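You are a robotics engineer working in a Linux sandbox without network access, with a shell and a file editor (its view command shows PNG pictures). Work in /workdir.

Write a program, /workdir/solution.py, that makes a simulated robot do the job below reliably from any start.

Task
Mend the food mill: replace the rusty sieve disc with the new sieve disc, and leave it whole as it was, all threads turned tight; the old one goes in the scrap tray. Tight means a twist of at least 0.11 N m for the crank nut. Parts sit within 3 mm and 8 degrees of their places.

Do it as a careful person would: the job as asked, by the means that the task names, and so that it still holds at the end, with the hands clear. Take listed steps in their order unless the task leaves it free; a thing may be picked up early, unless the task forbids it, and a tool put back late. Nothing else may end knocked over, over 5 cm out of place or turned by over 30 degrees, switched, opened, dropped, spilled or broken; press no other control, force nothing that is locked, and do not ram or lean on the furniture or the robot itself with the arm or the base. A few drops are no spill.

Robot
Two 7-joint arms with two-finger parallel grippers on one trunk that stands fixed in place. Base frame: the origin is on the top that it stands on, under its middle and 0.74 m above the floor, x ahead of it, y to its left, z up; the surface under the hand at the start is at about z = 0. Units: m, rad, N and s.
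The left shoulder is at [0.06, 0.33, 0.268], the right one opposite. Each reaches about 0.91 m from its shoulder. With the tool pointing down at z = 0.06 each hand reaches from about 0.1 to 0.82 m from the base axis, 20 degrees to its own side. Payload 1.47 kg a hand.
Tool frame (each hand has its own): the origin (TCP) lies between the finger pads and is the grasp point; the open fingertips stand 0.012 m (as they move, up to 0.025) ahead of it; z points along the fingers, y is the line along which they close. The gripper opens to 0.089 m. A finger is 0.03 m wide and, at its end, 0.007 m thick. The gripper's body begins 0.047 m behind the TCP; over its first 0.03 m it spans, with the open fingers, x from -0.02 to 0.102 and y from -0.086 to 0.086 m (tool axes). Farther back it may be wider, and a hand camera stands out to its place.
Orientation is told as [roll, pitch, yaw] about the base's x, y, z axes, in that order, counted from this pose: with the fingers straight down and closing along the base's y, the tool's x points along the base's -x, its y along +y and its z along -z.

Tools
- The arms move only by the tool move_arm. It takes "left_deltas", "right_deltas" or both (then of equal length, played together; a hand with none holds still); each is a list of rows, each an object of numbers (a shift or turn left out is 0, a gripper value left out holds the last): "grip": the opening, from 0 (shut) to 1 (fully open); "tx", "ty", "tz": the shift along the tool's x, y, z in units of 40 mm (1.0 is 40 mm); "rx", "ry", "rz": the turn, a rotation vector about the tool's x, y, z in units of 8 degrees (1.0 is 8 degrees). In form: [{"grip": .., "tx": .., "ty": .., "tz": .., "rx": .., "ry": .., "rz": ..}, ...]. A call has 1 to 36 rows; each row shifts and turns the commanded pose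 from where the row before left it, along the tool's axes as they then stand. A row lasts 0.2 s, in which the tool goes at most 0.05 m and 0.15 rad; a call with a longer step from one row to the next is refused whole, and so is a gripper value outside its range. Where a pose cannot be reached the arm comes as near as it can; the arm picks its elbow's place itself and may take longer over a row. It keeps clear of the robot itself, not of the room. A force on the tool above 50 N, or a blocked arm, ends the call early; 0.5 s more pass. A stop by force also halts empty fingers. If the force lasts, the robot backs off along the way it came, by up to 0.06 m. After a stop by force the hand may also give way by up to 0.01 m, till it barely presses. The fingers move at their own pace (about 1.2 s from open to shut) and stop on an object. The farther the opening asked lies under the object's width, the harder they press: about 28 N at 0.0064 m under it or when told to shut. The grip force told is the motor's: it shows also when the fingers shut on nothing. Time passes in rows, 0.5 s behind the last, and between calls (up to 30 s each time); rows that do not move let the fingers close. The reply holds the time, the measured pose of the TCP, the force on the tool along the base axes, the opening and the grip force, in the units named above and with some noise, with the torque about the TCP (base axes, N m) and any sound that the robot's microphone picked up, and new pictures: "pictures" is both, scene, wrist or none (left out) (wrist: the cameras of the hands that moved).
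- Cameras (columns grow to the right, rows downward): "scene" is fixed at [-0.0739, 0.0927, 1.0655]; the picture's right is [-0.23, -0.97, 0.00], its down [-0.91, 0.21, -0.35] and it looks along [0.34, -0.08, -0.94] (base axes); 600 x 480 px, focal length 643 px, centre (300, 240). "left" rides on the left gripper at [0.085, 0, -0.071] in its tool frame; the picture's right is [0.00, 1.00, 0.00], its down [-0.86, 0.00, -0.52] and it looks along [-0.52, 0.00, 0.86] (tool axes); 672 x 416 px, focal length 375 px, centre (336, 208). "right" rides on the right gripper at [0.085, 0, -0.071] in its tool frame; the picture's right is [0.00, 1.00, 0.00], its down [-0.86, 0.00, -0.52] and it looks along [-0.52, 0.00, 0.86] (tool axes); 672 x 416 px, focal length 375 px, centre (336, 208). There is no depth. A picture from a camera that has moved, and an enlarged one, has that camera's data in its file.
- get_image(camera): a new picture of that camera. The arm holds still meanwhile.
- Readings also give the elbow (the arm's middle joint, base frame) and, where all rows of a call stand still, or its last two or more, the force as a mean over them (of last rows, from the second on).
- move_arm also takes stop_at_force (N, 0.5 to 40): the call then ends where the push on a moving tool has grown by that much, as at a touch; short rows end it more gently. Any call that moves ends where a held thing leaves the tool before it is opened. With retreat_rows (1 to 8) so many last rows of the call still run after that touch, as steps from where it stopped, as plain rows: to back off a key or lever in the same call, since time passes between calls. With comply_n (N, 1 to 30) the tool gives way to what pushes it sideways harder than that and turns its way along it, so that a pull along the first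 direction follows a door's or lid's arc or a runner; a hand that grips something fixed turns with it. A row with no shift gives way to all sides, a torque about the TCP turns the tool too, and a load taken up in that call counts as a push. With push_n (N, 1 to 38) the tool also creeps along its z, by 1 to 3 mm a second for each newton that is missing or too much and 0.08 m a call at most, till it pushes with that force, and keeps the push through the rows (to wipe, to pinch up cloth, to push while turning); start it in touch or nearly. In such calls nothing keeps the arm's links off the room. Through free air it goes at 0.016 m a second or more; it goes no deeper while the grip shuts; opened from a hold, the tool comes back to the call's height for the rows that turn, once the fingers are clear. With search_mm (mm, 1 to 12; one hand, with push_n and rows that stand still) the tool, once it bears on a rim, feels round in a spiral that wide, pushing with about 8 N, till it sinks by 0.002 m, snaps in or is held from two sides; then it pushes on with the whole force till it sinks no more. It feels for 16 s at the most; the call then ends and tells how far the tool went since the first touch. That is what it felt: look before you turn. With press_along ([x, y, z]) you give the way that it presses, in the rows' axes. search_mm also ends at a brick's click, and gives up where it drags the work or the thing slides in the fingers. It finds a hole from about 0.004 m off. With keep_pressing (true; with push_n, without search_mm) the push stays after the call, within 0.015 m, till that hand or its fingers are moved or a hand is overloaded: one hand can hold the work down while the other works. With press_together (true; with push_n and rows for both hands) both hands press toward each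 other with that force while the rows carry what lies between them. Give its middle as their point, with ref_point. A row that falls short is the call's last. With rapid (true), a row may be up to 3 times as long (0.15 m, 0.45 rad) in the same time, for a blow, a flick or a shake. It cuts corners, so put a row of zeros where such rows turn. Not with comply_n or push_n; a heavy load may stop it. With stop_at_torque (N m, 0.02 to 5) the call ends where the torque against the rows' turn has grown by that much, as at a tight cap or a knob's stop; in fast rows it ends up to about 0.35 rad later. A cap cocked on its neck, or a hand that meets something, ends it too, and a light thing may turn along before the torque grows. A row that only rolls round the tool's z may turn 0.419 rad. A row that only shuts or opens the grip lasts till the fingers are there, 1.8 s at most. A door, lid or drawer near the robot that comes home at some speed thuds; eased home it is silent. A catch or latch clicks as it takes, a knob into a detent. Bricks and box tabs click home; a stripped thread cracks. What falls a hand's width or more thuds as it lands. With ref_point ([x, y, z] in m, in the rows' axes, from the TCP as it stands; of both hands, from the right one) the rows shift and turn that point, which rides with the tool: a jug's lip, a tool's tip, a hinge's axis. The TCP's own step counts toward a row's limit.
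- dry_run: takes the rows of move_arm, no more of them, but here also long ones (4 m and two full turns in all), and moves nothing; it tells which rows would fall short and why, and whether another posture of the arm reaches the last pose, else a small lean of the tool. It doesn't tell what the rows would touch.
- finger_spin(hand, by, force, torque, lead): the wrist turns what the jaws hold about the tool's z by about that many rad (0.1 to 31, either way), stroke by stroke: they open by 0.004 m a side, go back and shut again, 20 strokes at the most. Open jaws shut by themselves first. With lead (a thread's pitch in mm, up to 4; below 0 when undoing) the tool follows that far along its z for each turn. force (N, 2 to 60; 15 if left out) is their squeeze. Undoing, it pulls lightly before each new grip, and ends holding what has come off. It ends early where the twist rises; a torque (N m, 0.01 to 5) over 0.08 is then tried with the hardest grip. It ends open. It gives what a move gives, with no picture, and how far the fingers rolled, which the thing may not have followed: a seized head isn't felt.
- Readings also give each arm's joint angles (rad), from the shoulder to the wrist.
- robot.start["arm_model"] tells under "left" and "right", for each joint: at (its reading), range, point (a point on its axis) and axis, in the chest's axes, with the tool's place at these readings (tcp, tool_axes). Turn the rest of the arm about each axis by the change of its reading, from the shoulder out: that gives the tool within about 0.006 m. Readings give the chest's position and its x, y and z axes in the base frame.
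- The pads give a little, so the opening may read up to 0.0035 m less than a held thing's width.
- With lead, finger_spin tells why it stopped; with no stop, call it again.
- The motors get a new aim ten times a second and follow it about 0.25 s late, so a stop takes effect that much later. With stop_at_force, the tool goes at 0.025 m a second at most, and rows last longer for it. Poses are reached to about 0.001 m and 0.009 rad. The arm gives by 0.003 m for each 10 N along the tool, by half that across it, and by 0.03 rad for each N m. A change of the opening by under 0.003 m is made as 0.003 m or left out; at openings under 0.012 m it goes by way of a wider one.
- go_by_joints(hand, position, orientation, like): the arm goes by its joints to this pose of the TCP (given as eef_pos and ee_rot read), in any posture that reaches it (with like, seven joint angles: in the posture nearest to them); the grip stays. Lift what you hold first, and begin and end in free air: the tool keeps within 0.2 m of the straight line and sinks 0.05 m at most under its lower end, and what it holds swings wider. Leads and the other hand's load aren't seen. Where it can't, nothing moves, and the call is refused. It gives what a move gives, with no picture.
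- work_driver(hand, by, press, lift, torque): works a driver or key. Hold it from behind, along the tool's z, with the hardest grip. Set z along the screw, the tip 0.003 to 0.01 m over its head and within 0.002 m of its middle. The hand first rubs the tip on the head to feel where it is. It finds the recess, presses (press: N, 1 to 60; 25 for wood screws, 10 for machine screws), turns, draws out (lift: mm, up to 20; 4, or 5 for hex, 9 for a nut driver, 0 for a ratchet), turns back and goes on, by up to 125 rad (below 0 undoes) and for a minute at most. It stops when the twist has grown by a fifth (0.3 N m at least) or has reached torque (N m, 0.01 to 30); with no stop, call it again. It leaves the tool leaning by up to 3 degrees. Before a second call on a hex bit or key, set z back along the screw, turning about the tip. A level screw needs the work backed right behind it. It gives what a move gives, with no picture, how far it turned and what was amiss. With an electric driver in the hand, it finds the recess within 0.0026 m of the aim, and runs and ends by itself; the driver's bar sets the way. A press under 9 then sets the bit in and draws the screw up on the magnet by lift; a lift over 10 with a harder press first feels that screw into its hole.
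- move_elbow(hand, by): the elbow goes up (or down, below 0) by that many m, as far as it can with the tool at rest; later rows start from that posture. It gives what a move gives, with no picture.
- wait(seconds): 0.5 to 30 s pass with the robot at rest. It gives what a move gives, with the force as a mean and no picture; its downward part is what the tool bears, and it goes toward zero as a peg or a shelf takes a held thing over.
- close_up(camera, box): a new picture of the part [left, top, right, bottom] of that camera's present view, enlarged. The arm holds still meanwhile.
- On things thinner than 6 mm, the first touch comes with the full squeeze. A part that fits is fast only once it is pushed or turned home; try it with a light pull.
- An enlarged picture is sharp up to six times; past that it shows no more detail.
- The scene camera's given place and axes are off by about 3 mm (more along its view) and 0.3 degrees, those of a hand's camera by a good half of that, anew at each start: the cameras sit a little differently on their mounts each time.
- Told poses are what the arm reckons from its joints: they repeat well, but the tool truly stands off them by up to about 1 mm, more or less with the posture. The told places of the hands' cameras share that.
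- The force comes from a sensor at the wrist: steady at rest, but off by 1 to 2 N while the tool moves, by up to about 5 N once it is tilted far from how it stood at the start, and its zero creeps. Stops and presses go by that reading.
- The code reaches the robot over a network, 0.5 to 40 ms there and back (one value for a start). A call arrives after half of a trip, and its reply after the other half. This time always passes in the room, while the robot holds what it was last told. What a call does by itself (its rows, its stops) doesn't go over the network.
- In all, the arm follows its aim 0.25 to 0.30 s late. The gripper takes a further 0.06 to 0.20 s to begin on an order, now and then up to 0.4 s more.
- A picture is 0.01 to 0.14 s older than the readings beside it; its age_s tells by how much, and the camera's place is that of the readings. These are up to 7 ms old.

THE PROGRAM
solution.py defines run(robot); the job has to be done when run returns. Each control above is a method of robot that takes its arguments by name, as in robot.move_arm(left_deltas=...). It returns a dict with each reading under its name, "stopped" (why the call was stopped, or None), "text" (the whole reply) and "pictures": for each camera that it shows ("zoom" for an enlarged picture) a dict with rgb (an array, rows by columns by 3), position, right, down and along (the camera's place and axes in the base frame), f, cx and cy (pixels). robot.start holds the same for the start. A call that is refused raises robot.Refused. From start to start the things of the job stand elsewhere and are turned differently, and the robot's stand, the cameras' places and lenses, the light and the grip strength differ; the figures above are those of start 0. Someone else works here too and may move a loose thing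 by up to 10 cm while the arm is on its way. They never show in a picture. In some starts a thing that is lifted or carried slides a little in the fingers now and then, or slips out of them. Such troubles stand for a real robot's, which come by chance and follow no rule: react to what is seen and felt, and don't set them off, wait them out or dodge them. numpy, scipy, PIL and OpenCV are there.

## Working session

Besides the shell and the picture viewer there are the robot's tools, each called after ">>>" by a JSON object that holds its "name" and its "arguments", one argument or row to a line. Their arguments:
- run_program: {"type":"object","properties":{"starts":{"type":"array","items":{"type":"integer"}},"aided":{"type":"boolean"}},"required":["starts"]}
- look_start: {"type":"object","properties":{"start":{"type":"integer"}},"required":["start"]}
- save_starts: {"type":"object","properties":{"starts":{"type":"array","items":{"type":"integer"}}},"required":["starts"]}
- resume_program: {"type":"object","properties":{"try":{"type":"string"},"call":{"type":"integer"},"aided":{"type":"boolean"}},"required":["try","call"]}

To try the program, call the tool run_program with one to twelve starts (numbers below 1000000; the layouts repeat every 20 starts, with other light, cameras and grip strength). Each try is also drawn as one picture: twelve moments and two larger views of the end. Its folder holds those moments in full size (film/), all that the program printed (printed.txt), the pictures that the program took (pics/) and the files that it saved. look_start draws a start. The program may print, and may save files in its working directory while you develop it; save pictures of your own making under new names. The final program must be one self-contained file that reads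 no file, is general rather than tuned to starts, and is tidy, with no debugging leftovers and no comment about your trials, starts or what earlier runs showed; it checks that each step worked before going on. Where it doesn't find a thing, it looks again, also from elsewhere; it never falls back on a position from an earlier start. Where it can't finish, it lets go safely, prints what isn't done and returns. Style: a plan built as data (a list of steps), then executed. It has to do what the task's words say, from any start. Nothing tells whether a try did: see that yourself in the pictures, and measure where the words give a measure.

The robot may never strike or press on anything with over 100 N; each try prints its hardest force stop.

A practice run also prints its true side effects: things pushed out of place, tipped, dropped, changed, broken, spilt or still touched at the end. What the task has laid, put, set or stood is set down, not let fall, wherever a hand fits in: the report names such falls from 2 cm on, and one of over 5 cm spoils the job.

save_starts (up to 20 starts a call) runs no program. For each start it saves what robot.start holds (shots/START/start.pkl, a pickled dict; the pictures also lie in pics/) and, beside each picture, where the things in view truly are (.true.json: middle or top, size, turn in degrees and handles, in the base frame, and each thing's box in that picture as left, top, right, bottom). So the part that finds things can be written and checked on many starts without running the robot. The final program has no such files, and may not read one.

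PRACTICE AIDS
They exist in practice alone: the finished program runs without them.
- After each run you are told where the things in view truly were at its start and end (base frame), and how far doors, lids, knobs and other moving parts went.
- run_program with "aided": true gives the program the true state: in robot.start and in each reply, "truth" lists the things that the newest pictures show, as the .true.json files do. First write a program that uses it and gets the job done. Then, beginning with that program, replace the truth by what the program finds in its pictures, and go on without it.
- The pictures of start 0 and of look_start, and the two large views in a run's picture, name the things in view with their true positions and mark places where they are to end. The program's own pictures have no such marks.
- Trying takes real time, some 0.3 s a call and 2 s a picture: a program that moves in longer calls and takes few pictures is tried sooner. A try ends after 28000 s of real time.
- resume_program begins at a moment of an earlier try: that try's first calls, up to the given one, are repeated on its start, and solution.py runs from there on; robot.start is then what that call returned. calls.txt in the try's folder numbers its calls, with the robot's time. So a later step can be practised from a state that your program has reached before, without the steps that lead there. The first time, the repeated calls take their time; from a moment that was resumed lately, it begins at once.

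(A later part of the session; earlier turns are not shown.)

```bash
cd /workdir && cat src/f_hand.py src/g_table.py
```

```text
# ---------------------------------------------------------------- the arms

TO_TOOL = np.array([-1.0, 1.0, -1.0])       # from a hand's axes to its tool's
STILL = {'tx': 0.0}
FULL_OPENING = 0.0888
WRIST_LIMIT = 2.75
BODY_Z, WRIST_Z = 0.047, 0.247              # where the gripper's body begins, and the wrist's middle, over the TCP
CLEAR_Z = 0.145                             # above the mill and all that lies on the table
LOOK_DOWN = 0.45                            # the pitch at which the camera looks about straight down


class Slipped(Trouble):
    """A part has left the fingers."""

    def __init__(self, part, pose):
        super().__init__(f'the {part.name} slipped out of the fingers')
        self.part, self.pose = part, pose


class OutOfReach(Trouble):
    """The arm fell short of a pose."""


class Link:
    """The robot, with its newest readings."""

    def __init__(self, robot):
        self.robot, self.readings = robot, dict(robot.start)

    def call(self, control, **arguments):
        try:
            reply = getattr(self.robot, control)(**arguments)
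        except self.robot.Refused as refusal:
            raise Trouble(f'{control} was refused: {refusal}') from refusal
        self.readings.update(reply)
        log_call(self, control, arguments, reply)  #D
        return reply


def row_between(a, b):
    shift = TO_TOOL * (a.R.T @ (b.p - a.p)) / 0.04
    turn = TO_TOOL * Rotation.from_matrix(a.R.T @ b.R).as_rotvec() / np.radians(8)
    return dict(zip(('tx', 'ty', 'tz', 'rx', 'ry', 'rz'), map(float, np.r_[shift, turn])))


def roll_rows(angle, rate, lead=0.0):
    """Rows that turn about the fingers' axis, anticlockwise from above, and rise by lead for each turn."""
    count = int(np.ceil(abs(angle) / rate))
    return [{'rz': float(-angle / count / np.radians(8)), 'tz': float(-lead * angle / count / (2 * np.pi) / 0.04)} for _ in range(count)]


def lift_row(by):
    return {'tz': -by / 0.04}


def grip_row(opening):
    return {'grip': float(min(1.0, opening / FULL_OPENING))}


@cache
def hull(opening):
    """Points that fill the fingers and cover the gripper's body and the wrist, in the hand's frame."""
    wrist = [ring(radius, z, 24) for radius, z in ((0.05, 0.13), (0.076, 0.2), (0.11, 0.215), (0.126, 0.25))]
    boxes = finger_boxes(opening) + [((-0.102, -0.086, z), (0.02, 0.086, z)) for z in (BODY_Z, 0.08)]
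    return np.vstack([lattice(*box, 0.007) for box in boxes] + wrist)


def fits_round(points, width, opening):
    """Whether the fingers can come down round these points (hand's frame) and shut to the width."""
    x, y, z = points[:, 0], np.abs(points[:, 1]), points[:, 2]
    in_the_way = (x > -0.102) & (x < 0.02) & (y < 0.086) & (z > BODY_Z - 0.003)
    for low, high in finger_boxes(opening)[:4]:
        in_the_way |= (np.abs(x) < high[0]) & (y > width / 2 + 0.002) & (y < high[1]) & (z > low[2])
    return not in_the_way.any()


class Hand:
    """One arm. Its roll is the hand's yaw counted from the line out of its base; the wrist allows 0 to 2 pi."""

    def __init__(self, link, name):
        self.link, self.name = link, name
        self.side = 1 if name == 'left' else -1
        self.base = np.array([0.06, 0.33 * self.side, 0.0])
        self.mount, self.table_tint = None, None    # of its camera
        self.part, self.hold = None, None           # what it holds, with that part's pose in its frame
        self.idle_force = 0.0                       # the upward force that it read before it last gripped
        self.gripped_width = 0.0                    # and the opening after that
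        self.missed = []                            # poses that it fell short of

    def reading(self, name):
        return self.link.readings[f'{self.name}_{name}']

    @property
    def pose(self):
        return Pose(np.array(self.reading('eef_pos')), Rotation.from_euler('xyz', self.reading('ee_rot')).as_matrix())

    @property
    def opening(self):
        return self.reading('opening')

    @property
    def wrist(self):
        return self.reading('joint angles')[6]

    @property
    def twist(self):
        return self.reading('wrist_torque')[2]

    def bearing(self, point):
        return float(np.arctan2(point[1] - self.base[1], point[0] - self.base[0]))

    def yaw_for(self, point, roll):
        return self.bearing(point) + self.side * roll

    def roll_for(self, point, yaw):
        return (self.side * (yaw - self.bearing(point))) % (2 * np.pi)

    @property
    def easy_roll(self):
        return float(np.clip(self.wrist + np.pi, 0.9, 5.4))

    def over(self, point, z, roll, pitch=0.0):
        return Pose.at(at_height(point, z), self.yaw_for(point, roll), pitch)

    def room_to_turn(self, direction):
        """How far the wrist can still turn anticlockwise (direction 1) or clockwise (-1)."""
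        return WRIST_LIMIT - self.side * direction * self.wrist

    def strain(self, pose):
        """How awkward the pose is for the arm; from 1 on it is hardly in reach."""
        roll = self.roll_for(pose.p, pose.yaw)
        span = np.linalg.norm(pose.backed(WRIST_Z).p - self.base - 0.268 * UP)
        return 0.02 * abs(roll - self.easy_roll) + max(0.0, abs(roll - np.pi) - 2.45) + 10 * max(0.0, 0.22 - span, span - 0.66)

    def discomfort(self, places):
        """How far places on the table lie outside the ring that is easy to reach, or behind the robot's trunk."""
        offsets = (places - self.base) * (1, 1, 0)
        reach = np.linalg.norm(offsets, axis=-1)
        past_trunk = np.linalg.norm(self.base + offsets * np.clip(-(offsets @ self.base) / (reach ** 2 + 1e-9), 0, 1)[..., None], axis=-1)
        return sum(np.maximum(0, excess) for excess in (0.28 - reach, reach - 0.58, 0.2 - past_trunk, 0.18 - places[..., 0]))

    def play(self, rows, **options):
        """Plays the rows; tells whether a stop that the options ask for ended them."""
        for first in range(0, len(rows), 36):
            stopped = self.link.call('move_arm', **{f'{self.name}_deltas': rows[first:first + 36]}, **options)['stopped']
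            if self.part and ('left the tool' in (stopped or '') or self.opening < min(0.008, self.gripped_width - 0.005)):
                part, self.part = self.part, None
                raise Slipped(part, self.pose @ self.hold)
            if stopped and options and 'asked' in stopped:
                return True
            if stopped:
                raise Trouble(stopped)
        return False

    def path(self, a, b, step, most=np.inf):
        """Poses from a to b, the wrist's way round and wide of the arm's own base."""
        sweep, turn = wrap(self.bearing(b.p) - self.bearing(a.p)), wrap(b.yaw - a.yaw)
        if min(a.p[2], b.p[2]) > CLEAR_Z + 0.02:
            turn = min(turn + np.array([-2, 0, 2]) * np.pi,
                       key=lambda t: max(abs(self.wrist + self.side * (t - sweep)), 2.9) + 0.01 * abs(t))

        def place(share):
            point = a.p + share * (b.p - a.p)
            least = min(0.27, (1 - share) * apart(a.p, self.base) + share * apart(b.p, self.base))
            return point + heading(self.bearing(point)) * max(0.0, least - apart(point, self.base))

        length = 20 * np.linalg.norm(np.diff([place(share) for share in np.linspace(0, 1, 21)], axis=0), axis=1).max()
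        count = int(np.clip(np.ceil(max(length / step, (abs(turn) + np.linalg.norm(b.lean - a.lean)) / 0.14)), 1, most))
        return [Pose(place(share), turned((a.yaw + share * turn) * UP) @ turned(a.lean + share * (b.lean - a.lean)))
                for share in np.arange(1, count + 1) / count]

    def rows_through(self, poses):
        return [row_between(a, b) for a, b in zip([self.pose] + poses, poses)]

    def go(self, target, step=0.035, opening=None):
        """Goes to the pose and comes to rest there."""
        rows = self.rows_through(self.path(self.pose, target, step))
        if opening is not None:
            rows[0].update(grip_row(opening))
        self.play(rows + [STILL] * 3)
        if np.linalg.norm(self.pose.p - target.p) > 0.008 or self.pose.angle_to(target) > 0.08:
            self.missed.append(target)
            raise OutOfReach(f'the {self.name} hand fell short of {target.p.round(3)}')

    def settle(self, target, tolerance):
        for _ in range(5):
            if apart(self.pose.p, target.p) < tolerance and self.pose.angle_to(target) < 0.012:
                return
            self.go(target)

    def feel(self, target, force, slowly=0.01, crawl=0.002):
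        """Goes to the pose, at a crawl over the last stretch; tells whether it met a push before."""
        here = self.pose
        way = np.linalg.norm(target.p - here.p)
        near = Pose(target.p + (here.p - target.p) * slowly / way, target.R) if way > slowly else here
        poses = ([] if near is here else self.path(here, near, 0.005)) + self.path(near, target, crawl)
        return self.play(self.rows_through(poses), stop_at_force=force)

    def slide(self, target, force, slowly=0.01):
        """Feels on through a passing drag; tells whether it got there."""
        for _ in range(4):
            before = self.pose.p
            if not self.feel(target, force, slowly):
                return True
            if np.linalg.norm(self.pose.p - before) < 0.002:
                break
        return False

    def lowest(self, R):
        """How far under the TCP the lowest point of the hand or of its part lies, in this attitude."""
        points = np.vstack([hull(0.04)] + ([self.hold.apply(self.part.shape.cloud)] if self.part else []))
        return float(-(points @ R[2]).min())

    def clear(self, pose):
        """The pose, raised if need be until the hand and its part pass over everything."""
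        return Pose(at_height(pose.p, max(pose.p[2], CLEAR_Z + self.lowest(pose.R))), pose.R)

    def rise(self, by_feel=False):
        """Up to the clear height; a hand that leans first draws back along its fingers."""
        if not self.part and self.pose.tilt > 0.2 and self.pose.p[2] < 0.11:
            self.slide(self.pose.backed(0.05), 7, slowly=0.001)
        up = self.clear(self.pose)
        if up.p[2] < self.pose.p[2] + 0.006:
            return
        if not by_feel:
            self.go(up, step=0.02)
        elif not self.slide(up, 7, slowly=0.001):
            raise Trouble(f'the {self.name} hand is caught')

    def route(self, target):
        """Poses at the clear height from here to over the target; a hand that leans far is carried upright."""
        if apart(self.pose.p, target.p) < 0.02 and self.pose.angle_to(target) < 0.3:
            return []
        first, last = self.clear(self.pose), self.clear(target)
        return [first] + [self.clear(Pose.at(end.p, end.yaw)) for end in (first, last) if end.tilt > 0.5] + [last]

    def reaches(self, *targets):
        """Whether a dry run gets to the first pose and on through the others."""
        if any(apart(pose.p, targets[0].p) < 0.03 and pose.angle_to(targets[0]) < 0.25 for pose in self.missed):
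            return False
        stops = [self.pose] + self.route(targets[0]) + list(targets)
        poses = [pose for a, b in zip(stops, stops[1:]) for pose in self.path(a, b, 0.08, most=6)]
        reply = self.link.call('dry_run', **{f'{self.name}_deltas': self.rows_through(poses)})
        return 'fall short' not in reply['text']

    def travel(self, target, opening=None):
        """Goes to the pose over whatever is in the way."""
        if self.route(target):
            self.rise()
        stops = self.route(target)[1:]
        for stop in stops:
            try:
                self.go(stop, opening=opening)
            except OutOfReach:
                self.swing_to(stop)
        if stops and stops[-1].p[2] == target.p[2]:
            return
        if not stops and opening is not None:
            self.play([grip_row(opening)])
        if target.p[2] < min(self.pose.p[2] - 0.01, self.clear(target).p[2]) and self.feel(target, 6, slowly=0.001):
            raise Trouble(f'the {self.name} hand met something on its way down')
        self.go(target, step=0.02)

    def swing_to(self, target):
        """Reaches the pose in the arm's natural posture, high over the table."""
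        self.go(self.clear(self.pose.raised(-0.1)).raised(0.1))
        high = Pose(at_height(target.p, max(target.p[2], self.pose.p[2])), target.R)
        like = [-self.side * self.bearing(target.p), -0.5, 0.0, 2.4, 0.0, 1.3, self.roll_for(target.p, target.yaw) - np.pi]
        try:
            self.link.call('go_by_joints', hand=self.name, position=high.p.tolist(), like=[float(angle) for angle in like],
                           orientation=Rotation.from_matrix(high.R).as_euler('xyz').tolist())
        except Trouble as trouble:
            raise OutOfReach(str(trouble)) from trouble
        self.go(target)

    def rest(self):
        place = self.base + 0.32 * heading(self.side) + 0.36 * UP
        if np.linalg.norm(self.pose.p - place) > 0.03:
            self.travel(self.over(place, place[2], self.easy_roll))

    def shut_on(self, part, width):
        self.idle_force = self.reading('force')[2]
        self.play([grip_row(0.0)])
        self.gripped_width = self.opening
        if abs(self.opening - width) > 0.0032:
            raise Trouble(f'the fingers shut to {self.opening} m, not on the {part.name}')

    def let_go(self):
        self.part = None
        self.play([grip_row(max(self.opening + 0.016, 0.038 if self.opening > 0.01 else 0.0))])

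    def regrip(self, height, direction):
        """Opens a little, winds the wrist back for a stroke in that direction and shuts again at that height."""
        self.play([grip_row(self.gripped_width + 0.01), lift_row(height - self.pose.p[2])]
                  + roll_rows(-direction * self.room_to_turn(-direction), 0.41) + [STILL, grip_row(0.0)])
        if abs(self.opening - self.gripped_width) > 0.004:
            raise Trouble(f'the {self.name} hand lost its grip')

    def tug(self):
        """Pulls a millimetre at a time and reads the force at rest; tells whether what it holds is fast."""
        for count in range(1, 7):
            self.play([lift_row(0.001)] + [STILL] * 3)
            note('tug', self.pose.p[2], self.reading('force'), self.idle_force)  #D
            if self.reading('force')[2] < self.idle_force - 2.5:
                self.play([lift_row(-0.001 * count)])
                return True
        return False


# ---------------------------------------------------------------- free room on the table

class Table:
    """A map of the places where the bare table, or a thing that is known, has been seen."""
    CELL = 0.01

    def __init__(self):
        self.grid = np.stack(np.meshgrid(np.arange(-0.1, 0.9, self.CELL), np.arange(-0.9, 0.9, self.CELL), [0]), -1)[:, :, 0]
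        self.known = np.zeros(self.grid.shape[:2], bool)

    def distance(self, point):
        return np.linalg.norm(self.grid[..., :2] - point[:2], axis=-1)

    def take_in(self, view):
        self.known |= view.shows_table(self.grid) & (self.distance(view.camera.p) < 1.5 * view.camera.p[2])

    def explain(self, circles):
        for centre, radius in circles:
            self.known |= self.distance(centre) < radius + 0.025

    def without_specks(self):
        return cv2.morphologyEx(self.known.astype(np.uint8), cv2.MORPH_CLOSE, np.ones((3, 3), np.uint8))

    def room(self, circles):
        """A function that gives, for points, the distance to the nearest circle or unknown place."""
        room = cv2.distanceTransform(self.without_specks(), cv2.DIST_L2, 5) * self.CELL
        for centre, radius in circles:
            room = np.minimum(room, self.distance(centre) - radius).astype(np.float32)
        return lambda points: sample(room, *np.moveaxis((points - self.grid[0, 0])[..., :2] / self.CELL, -1, 0))


class Relief:
    """The heights of the known things as seen from above, with ever wider margins. What is unknown may be tall."""
    CELL, TALL = 0.002, 0.27
    MARGINS, COSTS = (0.0, 0.004, 0.012, 0.03), np.array([0.4, 0.05, 0.02, 0.005])

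    def __init__(self, table, points):
        self.corner = table.grid[0, 0]
        unknown = 1 - cv2.resize(table.without_specks(), None, fx=table.CELL / self.CELL, fy=table.CELL / self.CELL)
        heights = np.zeros(unknown.shape, np.float32)
        columns, rows = np.clip(np.round(self.cells(points)).astype(int).T, 0, np.array(heights.shape)[::-1, None] - 1)
        np.maximum.at(heights, (rows, columns), points[:, 2])
        heights = cv2.morphologyEx(heights, cv2.MORPH_CLOSE, np.ones((3, 3), np.uint8))
        layers = []
        for margin in self.MARGINS:
            size = 2 * round(margin / self.CELL) + 1
            layer = np.maximum(heights, unknown * np.float32(self.TALL * (margin > 0.01)))
            layer = cv2.dilate(layer, cv2.getStructuringElement(cv2.MORPH_ELLIPSE, (size, size)))
            layers.append(layer + np.float32(margin) * (layer > 0.005))
        self.layers = np.dstack(layers)

    def cells(self, points):
        return (points - self.corner)[:, :2] / self.CELL

    def crowding(self, points):
        """The cost of a body that fills these points; infinite if it would run into something."""
        if points[:, 2].min() < -0.0005:
            return np.inf
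        counts = np.count_nonzero(sample(self.layers, *self.cells(points).T, nearest=True) > points[:, 2:], axis=0)
        return float(self.COSTS @ np.sqrt(counts)) if counts[0] <= 8 else np.inf
```

```bash
cd /workdir && cat src/h_scene.py src/i_handling.py
```

```text
# ---------------------------------------------------------------- knowing what is where

VIEWPOINTS = [((0.38, 0.30), 0.5), ((0.33, 0.22), 1.4)]     # place, mirrored for the right hand, and roll
MORE_VIEWPOINTS = [((0.36, 0.02), 0.9), ((0.42, 0.42), 2.6), ((0.26, 0.1), 4.4)]
SEARCH_PLACES = [(0.3, 0.0), (0.32, -0.35), (0.32, 0.35), (0.6, -0.3), (0.6, 0.3), (0.25, -0.62), (0.25, 0.62)]


def stands(pose):
    """Whether a thing stands upright on the table or on the tray's floor."""
    return pose.tilt < 0.12 and pose.p[2] < TRAY_FLOOR + 0.003


class Scene:
    """What is known of the things, and the ways of looking that keep it up to date."""

    def __init__(self, robot):
        link = Link(robot)
        self.left, self.right = Hand(link, 'left'), Hand(link, 'right')
        self.working = None     # the hand in use; the other one rests
        self.table = Table()
        self.mill = None        # its pose, with the origin on the table
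        self.seats = {part: Pose(part.seat_z * UP) for part in (OLD_DISC, *STACK)}
        self.fitted = {}        # the parts on the post; their poses, like the seats, in the mill's frame
        self.lying = {}         # the poses of the loose things
        self.lost = {}          # the last known poses of the things that have to be looked for
        self.shunned = []       # places where something unknown lies

    def pose_of(self, thing):
        return self.mill @ self.fitted[thing] if thing in self.fitted else self.lying[thing]

    def forget(self, thing):
        self.fitted.pop(thing, None)
        self.lying.pop(thing, None)

    def lose(self, thing, pose):
        self.forget(thing)
        self.lost[thing] = pose

    def put(self, thing, pose):
        """Notes where a thing is: on the post, standing, or however it has come to lie."""
        self.forget(thing)
        self.lost.pop(thing, None)
        if apart(pose.p, self.mill.p) < 0.004 and pose.tilt < 0.45 and pose.p[2] > 0.02:
            self.fitted[thing] = self.mill.inverse() @ pose
        elif stands(pose):
            self.lying[thing] = Pose.at(at_height(pose.p, TRAY_FLOOR * self.over_tray(pose.p)), pose.yaw)
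        else:
            self.lying[thing] = pose

    def over_tray(self, point, margin=0.0):
        return TRAY in self.lying and bool(np.abs(self.lying[TRAY].inverse().apply(point)[:2]).max() < 0.078 - margin)

    def over_mill(self, point):
        return apart(point, self.mill.p) < RIM_RADIUS + 0.01

    def in_the_way(self, hand, but=None):
        """The shapes, with their poses, that may hide something from this hand's camera."""
        shapes = [(part.shape, self.pose_of(part)) for part in self.fitted if part is not but]
        return shapes + [(RIM, self.mill)] + ([(hand.part.shape, hand.pose @ hand.hold)] if hand.part else [])

    def footprints(self, tall_only=False):
        circles = [(self.mill.p, RIM_RADIUS if tall_only else 0.11)]
        circles += [(self.mill.apply([-x, 0, 0]), 0.015) for x in (0.11, 0.14, 0.17, 0.195)]
        circles += [(place, 0.02) for place in self.shunned if not tall_only]
        return circles + [(pose.apply(thing.shape.middle), thing.radius) for thing, pose in self.lying.items() if thing is PADDLE or not tall_only]

    def relief(self, but=None):
        self.table.explain(self.footprints())
        clouds = [self.pose_of(thing).apply(thing.shape.cloud) for thing in (*self.fitted, *self.lying) if thing is not but]
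        return Relief(self.table, np.vstack(clouds + [self.mill.apply(MILL_CLOUD)]))

    # -------- looking

    def look(self, hand):
        picture = hand.link.call('get_image', camera=hand.name)['pictures'][hand.name]
        view = View(picture, hand.pose, hand.opening, hand.mount or Pose())
        if hand.table_tint is None:
            hand.table_tint = view.commonest_tint()
        view.table_tint = hand.table_tint
        if not hand.part:
            self.table.take_in(view)
        log_view(self, hand, view)  #D
        return view

    def view_from(self, hand, pose):
        """A view from that pose, or from as near to it as the arm gets."""
        with suppress(OutOfReach):
            hand.travel(pose, opening=None if hand.part else FULL_OPENING)
        return self.look(hand)

    def overviews(self, hand, viewpoints):
        return (self.view_from(hand, hand.over((x, y * hand.side), 0.42, roll, LOOK_DOWN)) for (x, y), roll in viewpoints)

    def views_round(self, hand, place, z):
        """Three views of the place, from different sides."""
        point = hand.base + np.clip(apart(place, hand.base), 0.26, 0.64) * heading(hand.bearing(place))
        rolls = (1.3, 3.1, 4.9) if hand.easy_roll < np.pi else (4.9, 3.1, 1.3)
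        return (self.view_from(hand, hand.over(point, z, roll, 0.15 if z < 0.3 else 0.35)) for roll in rolls)

    def survey(self):
        views, middle = [], np.array([0.32, 0.0, 0.0])
        for viewpoints in (VIEWPOINTS, MORE_VIEWPOINTS):
            for hand in (self.left, self.right):
                self.use(hand, calibrated=False)
                views += self.overviews(hand, viewpoints)
            centre = find_rim(views, middle, 0.4)
            yaw = None if centre is None else find_handle(views, centre)
            found = {thing: max((find_standing(view, thing, middle, 0.6) for view in views), key=lambda fit: fit[0])[1] for thing in (TRAY, NEW_DISC)}
            if yaw is not None and all(found.values()):
                self.mill, self.lying = Pose.at(centre, yaw), found
                self.table.explain(self.footprints())
                return
        raise Trouble('the mill, the tray and the new disc are not all to be seen')

    def use(self, hand, calibrated=True):
        """Gets the other hand out of the way."""
        (self.left if hand is self.right else self.right).rest()
        self.working = hand
        if calibrated and hand.mount is None:
            self.calibrate(hand)

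    def calibrate(self, hand):
        """Looks at the mill's rim from all sides, to learn how the camera sits on the hand."""
        views = []
        for roll, z in ((0.8, 0.24), (2.35, 0.175), (3.9, 0.22), (5.45, 0.175)):
            hand.travel(hand.over(self.mill.p, z, roll), opening=0.05)
            views.append(self.look(hand))
            if self.track_mill(hand, views[-1]) > 0.015:
                raise Trouble('the mill has moved')
        mount, centre = calibrate(views, self.mill.p)
        note('mount', hand.name, mount.p * 1e3, np.degrees(mount.lean), [round(quality([view], RIM, Pose(centre)), 2) for view in views])  #D
        yaw = find_handle(views, centre)
        if yaw is None or min(quality([view], RIM, Pose(centre)) for view in views) < 0.6:
            raise Trouble('the views of the mill do not agree')
        hand.mount, self.mill = mount, Pose.at(centre, yaw)
        return views

    def study_mill(self):
        """Notes how the crank and the paddle stand, to put them back the same way."""
        hand = self.right
        self.use(hand, calibrated=False)
        views = self.calibrate(hand)
        self.fitted = {part: self.seats[part] for part in (OLD_DISC, NUT)}
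        guesses = [self.mill @ Pose.at(CRANK.seat_z * UP, yaw) for yaw in yaws_of(CRANK, 0.08)]
        score, crank = locate(views, CRANK.shape, guesses, (0.002, 0.002, 0), FLAT, self.in_the_way(hand))
        note('crank', score, crank.p, np.degrees(crank.yaw))  #D
        if score < 0.36:
            raise Trouble('the crank is not to be seen on the mill')
        self.fitted[CRANK] = self.seats[CRANK] = Pose.at(CRANK.seat_z * UP, crank.yaw - self.mill.yaw)
        seats = [Pose.at(PADDLE.seat_z * UP, self.seats[CRANK].yaw + k * np.pi / 2) for k in range(4)]
        note('paddle', [round(quality(views, PADDLE.shape, self.mill @ seat, self.in_the_way(hand)), 2) for seat in seats])  #D
        self.seats[PADDLE] = max(seats, key=lambda seat: quality(views, PADDLE.shape, self.mill @ seat, self.in_the_way(hand)))
        self.fitted[PADDLE] = self.seats[PADDLE]

    def track_mill(self, hand, view):
        """Brings the mill's pose up to date, with more views if need be; tells by how much its place changed."""
        before = self.mill.p
        centre = find_rim([view], before, 0.014, self.in_the_way(hand), depth=0.0 if hand.mount else 0.007)
        if centre is not None:
            yaw = find_handle([view], centre, self.in_the_way(hand))
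            self.mill = Pose.at(centre, self.mill.yaw if yaw is None else yaw)
            compare('food mill bowl', self.mill)  #D
            return apart(centre, before)
        for view in chain(self.views_round(hand, before, 0.32), self.overviews(hand, VIEWPOINTS + MORE_VIEWPOINTS)):
            centre = find_rim([view], before, 0.25, self.in_the_way(hand)[-1:])
            yaw = None if centre is None else find_handle([view], centre, self.in_the_way(hand)[-1:])
            if yaw is not None:
                self.mill = Pose.at(centre, yaw)
                return np.inf
        raise Trouble('the mill is not to be seen')

    def track(self, hand, view, thing):
        """Brings the pose of a standing or fitted thing up to date; tells by how much it changed."""
        if thing in self.fitted:
            return self.track_mill(hand, view)
        before = self.lying[thing]
        _, pose = find_standing(view, thing, before.p, 0.16, self.in_the_way(hand), before)
        if pose is None:
            self.lose(thing, before)
            self.seek(thing)
            return np.inf
        compare(thing.name, pose)  #D
        self.lying[thing] = pose if thing.period else Pose(pose.p, before.R)
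        return apart(pose.p, before.p) + (0.03 * abs(wrap(pose.yaw - before.yaw, thing.period)) if thing.period else 0)

    def seek(self, thing):
        """Looks for a lost thing: closely where it was last, and then all over the table."""
        last = self.lost[thing]
        for place, z in [(last.p, 0.24), (last.p, 0.42)] + [(at_height(place, 0.0), 0.42) for place in SEARCH_PLACES]:
            pose = self.look_for(thing, place, z, last)
            if pose is not None and thing is not TRAY and (z > 0.3 or apart(pose.p, place) > 0.07):
                pose = self.look_for(thing, pose.p, 0.24, pose)
            if pose is not None:
                compare(thing.name, pose)  #D
                self.put(thing, pose)
                return
        raise Trouble(f'the {thing.name} is not to be seen')

    def look_for(self, thing, place, z, guess):
        hand = min((self.left, self.right), key=lambda hand: hand.discomfort(place) + 0.05 * (hand is not self.working) - bool(hand.part))
        self.use(hand)
        views = list(self.views_round(hand, place, z))
        if apart(place, self.mill.p) < 0.1:
            self.track_mill(hand, views[-1])
        others = self.in_the_way(hand)
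        if thing is TRAY:
            return max((find_standing(view, thing, place, z, others) for view in views), key=lambda fit: fit[0])[1]
        return find_fallen(views, thing, place, z, self.mill, others, [guess, self.mill @ self.seats[thing]])

    def see_in_place(self, hand, view, part, loose=False):
        """Checks that the part is close to where it should be, and notes where exactly."""
        pose = find_near([view], part, self.pose_of(part), self.in_the_way(hand, but=part), loose)
        if pose is None:
            if part in self.fitted:
                self.lose(part, self.pose_of(part))
            raise Trouble(f'the {part.name} is not where it was expected')
        compare(part.name, pose)  #D
        if part in self.fitted:
            self.fitted[part] = self.mill.inverse() @ pose
        else:
            self.lying[part] = pose
        if part is CRANK and part in self.fitted:       # the paddle turns with it
            self.fitted[PADDLE] = Pose.at(PADDLE.seat_z * UP, self.fitted[CRANK].yaw + self.seats[PADDLE].yaw - self.seats[CRANK].yaw)
        return pose

    def see_hold(self, hand, view):
        """Notes how the part sits in the fingers; tells whether it could be seen."""
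        hold = find_held(view, hand.part, hand.hold)
        hand.hold = hold or hand.hold
        compare(hand.part.name, hold and hand.pose @ hold)  #D
        return hold is not None


# ---------------------------------------------------------------- taking parts and putting them down

PALM_Z = 0.072          # the TCP's height where the palm touches the post
HOLD_DOWN, EASE_OFF = lift_row(-0.0012), lift_row(0.0012)   # a push on the nut keeps the mill from turning along
SPREAD = 0.018          # how much wider than a part the fingers are opened


class Handling(Scene):
    """Takes parts from wherever they are, and sets them down."""

    def __init__(self, robot):
        super().__init__(robot)
        self.free_turn = 0.0    # how far the nut can surely be turned before it bears

    # -------- choosing

    @staticmethod
    def first_in_reach(hand, options, limit):
        """Of the options (cost, poses to go through, choice), the cheapest choice that the arm can carry out."""
        failed = []
        for cost, poses, choice in sorted(options, key=lambda option: option[0]):
            if cost > limit or len(failed) > 24:
                break
            if all(poses[-1].angle_to(pose) > 0.16 for pose in failed):
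                if hand.reaches(*poses):
                    note('chosen', hand.name, cost, len(options), len(failed), poses[-1].p, np.degrees(poses[-1].lean), hand.roll_for(poses[-1].p, poses[-1].yaw))  #D
                    return choice
                failed.append(poses[-1])
        note('none', hand.name, len(options), len(failed), min([option[0] for option in options], default=0))  #D
        return None

    def poised(self, grasp):
        """The pose from which the hand comes at a part, along its fingers."""
        return grasp.backed(max(0.055, (0.175 if self.over_mill(grasp.p) else 0.095) - grasp.p[2]))

    def ways_to_take(self, hand, part, holds):
        pose, seat, relief = self.pose_of(part), self.mill @ self.seats[part], self.relief(but=part)
        for hold in holds:
            grasp, opening = pose @ hold.pose.inverse(), hold.width + SPREAD
            if grasp.tilt > 1.15 or part in self.fitted and hold.pose.tilt > 0.01:
                continue
            cost = hold.cost + hand.strain(grasp) + 10 * max(0.0, -hold.pose.apply(part.shape.middle)[0]) * (part is CRANK)
            if part.period and part.is_held_true(hold.pose):
                cost += max(0.0, abs(hand.roll_for(seat.p, seat.yaw - hold.pose.yaw) - np.pi) - 2.2)
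            if part not in self.fitted:
                body = grasp.apply(hull(opening))
                cost += relief.crowding(np.vstack([body + by * grasp.R[:, 2] for by in (0, 0.03, 0.06)]))
                if cost == np.inf or not fits_round(hold.pose.apply(part.shape.cloud), hold.width, opening):
                    continue
            yield cost, (self.poised(grasp), grasp), hold

    def choose_hold(self, part):
        """The hand to take the part with, and its hold: if possible one that the part can be fitted with."""
        hands = (self.left, self.right) if part is OLD_DISC else (self.right, self.left)
        for askew in (False, True):
            for hand in hands:
                if apart(self.pose_of(part).p, hand.base) < 0.8:
                    self.use(hand)
                    options = list(self.ways_to_take(hand, part, part.all_holds if askew else part.true_holds))
                    hold = self.first_in_reach(hand, options, 9 if askew else 1.5)
                    if hold:
                        return hand, hold
        cover = next((other for other in (CRANK, PADDLE) if other in self.fitted), None)
        if part in self.fitted or not self.over_mill(self.pose_of(part).p) or cover is None:
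            raise Trouble(f'there is no way to take the {part.name}')
        self.lay_aside(cover)
        self.lose(part, self.lying[part])
        self.seek(part)
        return self.choose_hold(part)

    def spot_for(self, hand):
        """A free place for the held part: near the mill, in easy reach, and away from all that is tall or unknown."""
        spots = self.table.grid.reshape(-1, 3)
        way = self.mill.p + np.linspace(0.3, 0.9, 5)[:, None, None] * (spots - self.mill.p)
        headroom = self.table.room(self.footprints(tall_only=True) + [(foot, 0.1) for foot in ROBOT_FEET])(spots)
        cost = (np.linalg.norm(spots - self.mill.p, axis=1) + 5 * hand.discomfort(spots)
                + 12 * np.maximum(0, hand.part.radius + 0.05 - self.table.room(self.footprints())(spots))
                + 5 * np.maximum(0, 0.13 - headroom) + (0.7 if hand.hold.tilt < 0.5 else 4) * np.maximum(0, 0.2 - headroom)
                + 5 * np.maximum(0, 0.06 - self.table.room([])(way)).max(axis=0))
        log_map(self, spots[cost.argmin()], cost.min())  #D
        return spots[cost.argmin()]

    def placing(self, hand, spot):
        """The hand's pose that sets its part on the spot, as nearly upright as the hand can lean."""
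        hold, shape, relief = hand.hold, hand.part.shape, self.relief()
        righting = np.cross(hold.R[:, 2], UP)
        righting *= hold.tilt / max(np.linalg.norm(righting), 1e-9)
        cloud, body, options = hold.apply(shape.cloud), hull(round(hand.opening + 0.016, 3)), []
        for angle in np.arange(hold.tilt, -1e-6, -0.08):
            lean = turned(righting * angle / max(hold.tilt, 1e-9))
            under_part, under_hand = -(cloud @ lean[2]).min(), -(body @ lean[2]).min()
            fall = max(0.0, under_hand - under_part)
            if fall > 0.01 or angle > 1.15:
                continue
            for roll in np.arange(0.6, 5.75, 0.15):
                R = turned(hand.yaw_for(spot, roll) * UP) @ lean
                pose = Pose(at_height(spot - R @ hold.apply(shape.middle), spot[2] + under_part + fall), R)
                cost = 2 * (hold.tilt - angle) + 20 * fall + hand.strain(pose) + relief.crowding(pose.apply(body))
                options.append((cost, (pose.raised(0.09), pose), pose))
        pose = self.first_in_reach(hand, options, 9)
        if pose is None:
            raise Trouble(f'there is no way to set the {hand.part.name} down at {spot.round(2)}')
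        return pose

    # -------- taking a part

    def fetch(self, part):
        """Gets the part into a hand, from the mill or from where it lies; gives that hand."""
        for _ in range(5):
            hand, hold = self.choose_hold(part)
            if self.approach(hand, part, hold):
                break
        else:
            raise Trouble(f'the {part.name} does not stay in its place')
        if part in self.fitted or stands(self.lying[part]):
            pose = self.grip_by_sight(hand, part, hold)
        else:
            pose = self.grip_by_feel(hand, part, hold)
        if part is NUT and part in self.fitted:
            self.unscrew(hand)
            pose = hand.pose @ hold.pose
        hand.part, hand.hold = part, hand.pose.inverse() @ pose
        hand.hold.p[1] = hold.pose.p[1]
        self.forget(part)
        hand.rise(by_feel=pose.p[2] > 0.002)
        return hand

    def approach(self, hand, part, hold):
        """Brings the open hand before the part; tells whether the part is still there."""
        hand.travel(self.poised(self.pose_of(part) @ hold.pose.inverse()), opening=hold.width + SPREAD)
        if part not in self.fitted and not stands(self.lying[part]):
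            return True
        view = self.look(hand)
        if self.track(hand, view, part) > 0.012:
            return False
        if part is CRANK and part in self.fitted:
            self.see_in_place(hand, view, part, loose=True)
        return True

    def come_round(self, hand, part, grasp):
        hand.settle(self.poised(grasp), 0.001)
        on_palm = part in self.fitted and grasp.p[2] < PALM_Z
        if hand.feel(grasp, 3, slowly=0.014 if on_palm else 0.004) and not (on_palm and hand.pose.p[2] < PALM_Z + 0.002):
            raise Trouble(f'the hand met something on its way down to the {part.name}')
        hand.play([STILL])

    def grip_by_sight(self, hand, part, hold):
        """Comes down round the part, centres the fingers on it and shuts them; gives its pose."""
        self.come_round(hand, part, self.pose_of(part) @ hold.pose.inverse())
        pose = self.see_in_place(hand, self.look(hand), part, loose=part is CRANK and part in self.fitted)
        off = (hand.pose.inverse() @ pose @ hold.pose.inverse()).p * (1, 1, 0)
        if np.linalg.norm(off) > 0.0012:
            hand.go(Pose(hand.pose.apply(off), hand.pose.R))
        hand.shut_on(part, hold.width)
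        return pose

    def grip_by_feel(self, hand, part, hold):
        """Takes a part that lies askew. A touch may shift it, so it counts as lost until it is held."""
        pose = self.lying[part]
        self.lose(part, pose)
        self.come_round(hand, part, pose @ hold.pose.inverse())
        hand.shut_on(part, hold.width)
        del self.lost[part]
        return pose

    def nut_turned(self, angle):
        self.fitted[NUT] = Pose(max(NUT.seat_z, self.fitted[NUT].p[2] + PITCH * angle / (2 * np.pi)) * UP)
        self.free_turn = max(0.0, self.free_turn + angle)

    def regrip_nut(self, hand, direction):
        hand.regrip(self.fitted[NUT].p[2] - NUT.true_holds[0].pose.p[2], direction)

    def unscrew(self, hand):
        """Turns the gripped nut stroke by stroke, until a light pull shows it to be off its thread."""
        self.nut_turned(0.0)
        if self.fitted[NUT].p[2] > POST_TOP - 0.005 and not hand.tug():
            return
        if hand.room_to_turn(1) < 2.5:
            self.regrip_nut(hand, 1)
        hand.play([HOLD_DOWN] + roll_rows(1.4, 0.06, PITCH) + [EASE_OFF])
        note('loosened', hand.pose.p, hand.reading('force'), hand.twist)  #D
        for _ in range(16):
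            angle = hand.room_to_turn(1)
            hand.play(roll_rows(angle, 0.41, PITCH) + [STILL])
            note('undo', self.free_turn, hand.pose.p, hand.reading('force'), hand.opening, hand.wrist)  #D
            if not hand.tug():
                return
            hand.play(roll_rows(-0.4, 0.41, PITCH))     # so that it is not let go on the very end of its thread
            self.nut_turned(angle - 0.4)
            self.regrip_nut(hand, 1)
        raise Trouble('the nut does not come off')

    # -------- putting a part down

    def set_down(self, hand, spot, hold_seen):
        """Lowers the held part by feel until it bears, lets go and looks how it has come to rest."""
        part, target = hand.part, self.placing(hand, spot)
        if hand.route(target):
            hand.travel(target.raised(0.09))
        hand.go(Pose(at_height(target.p, hand.pose.p[2]), target.R))
        bears = hand.feel(target.raised(-0.014), 3, slowly=0.024, crawl=0.0025)
        note('contact', bears, hand.pose.p[2] - target.p[2], np.degrees((hand.pose @ hand.hold).tilt))  #D
        if hold_seen and (not bears or hand.pose.p[2] > target.p[2] + 0.016):
            raise Trouble(f'the {part.name} did not come to stand')
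        pose = Pose(at_height(hand.pose.p, target.p[2]), hand.pose.R) @ hand.hold
        hand.let_go()
        self.lose(part, pose)
        hand.go(hand.pose.backed(0.07), step=0.02)
        if hold_seen and pose.tilt < 0.12:
            self.put(part, Pose.at(at_height(pose.p, 0.0), pose.yaw))
            self.track(hand, self.look(hand), part)
        else:
            self.seek(part)

    def park(self, hand):
        """Sets the held part down on a free place."""
        part, spot = hand.part, self.spot_for(hand)
        self.shunned.append(spot)       # until it has proved good
        hand.travel(self.placing(hand, spot).raised(0.09))
        view = self.look(hand)
        hold_seen = self.see_hold(hand, view)
        ground = spot + np.vstack([ring(share * (part.radius + 0.015), 0.0, 24) for share in (0.3, 0.55, 0.8, 1.0)])
        held = hand.pose @ hand.hold
        ground = ground[view.open_to(ground, [(part.shape, Pose(held.p + shift, held.R)) for shift in ring(0.005, 0.0, 6)])]
        note('ground', len(ground), view.shows_table(ground).sum())  #D
        if hold_seen and np.count_nonzero(~view.shows_table(ground)) > 12:
            raise Trouble('something lies on the chosen place')
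        self.set_down(hand, spot, hold_seen)
        self.shunned.pop()

    def is_scrapped(self, part):
        pose = self.lying.get(part)
        return part is OLD_DISC and pose is not None and self.over_tray(pose.p, 0.054) and pose.apply(part.shape.middle)[2] < 0.025

    def lay_aside(self, part):
        """Gets the part to stand upright on the open table; one that has fallen over may take several rounds."""
        for _ in range(6):
            pose = self.lying.get(part)
            if self.is_scrapped(part) or pose is not None and stands(pose) and not self.over_tray(pose.p):
                return
            self.park(self.fetch(part))
        raise Trouble(f'the {part.name} does not come to stand upright')
```

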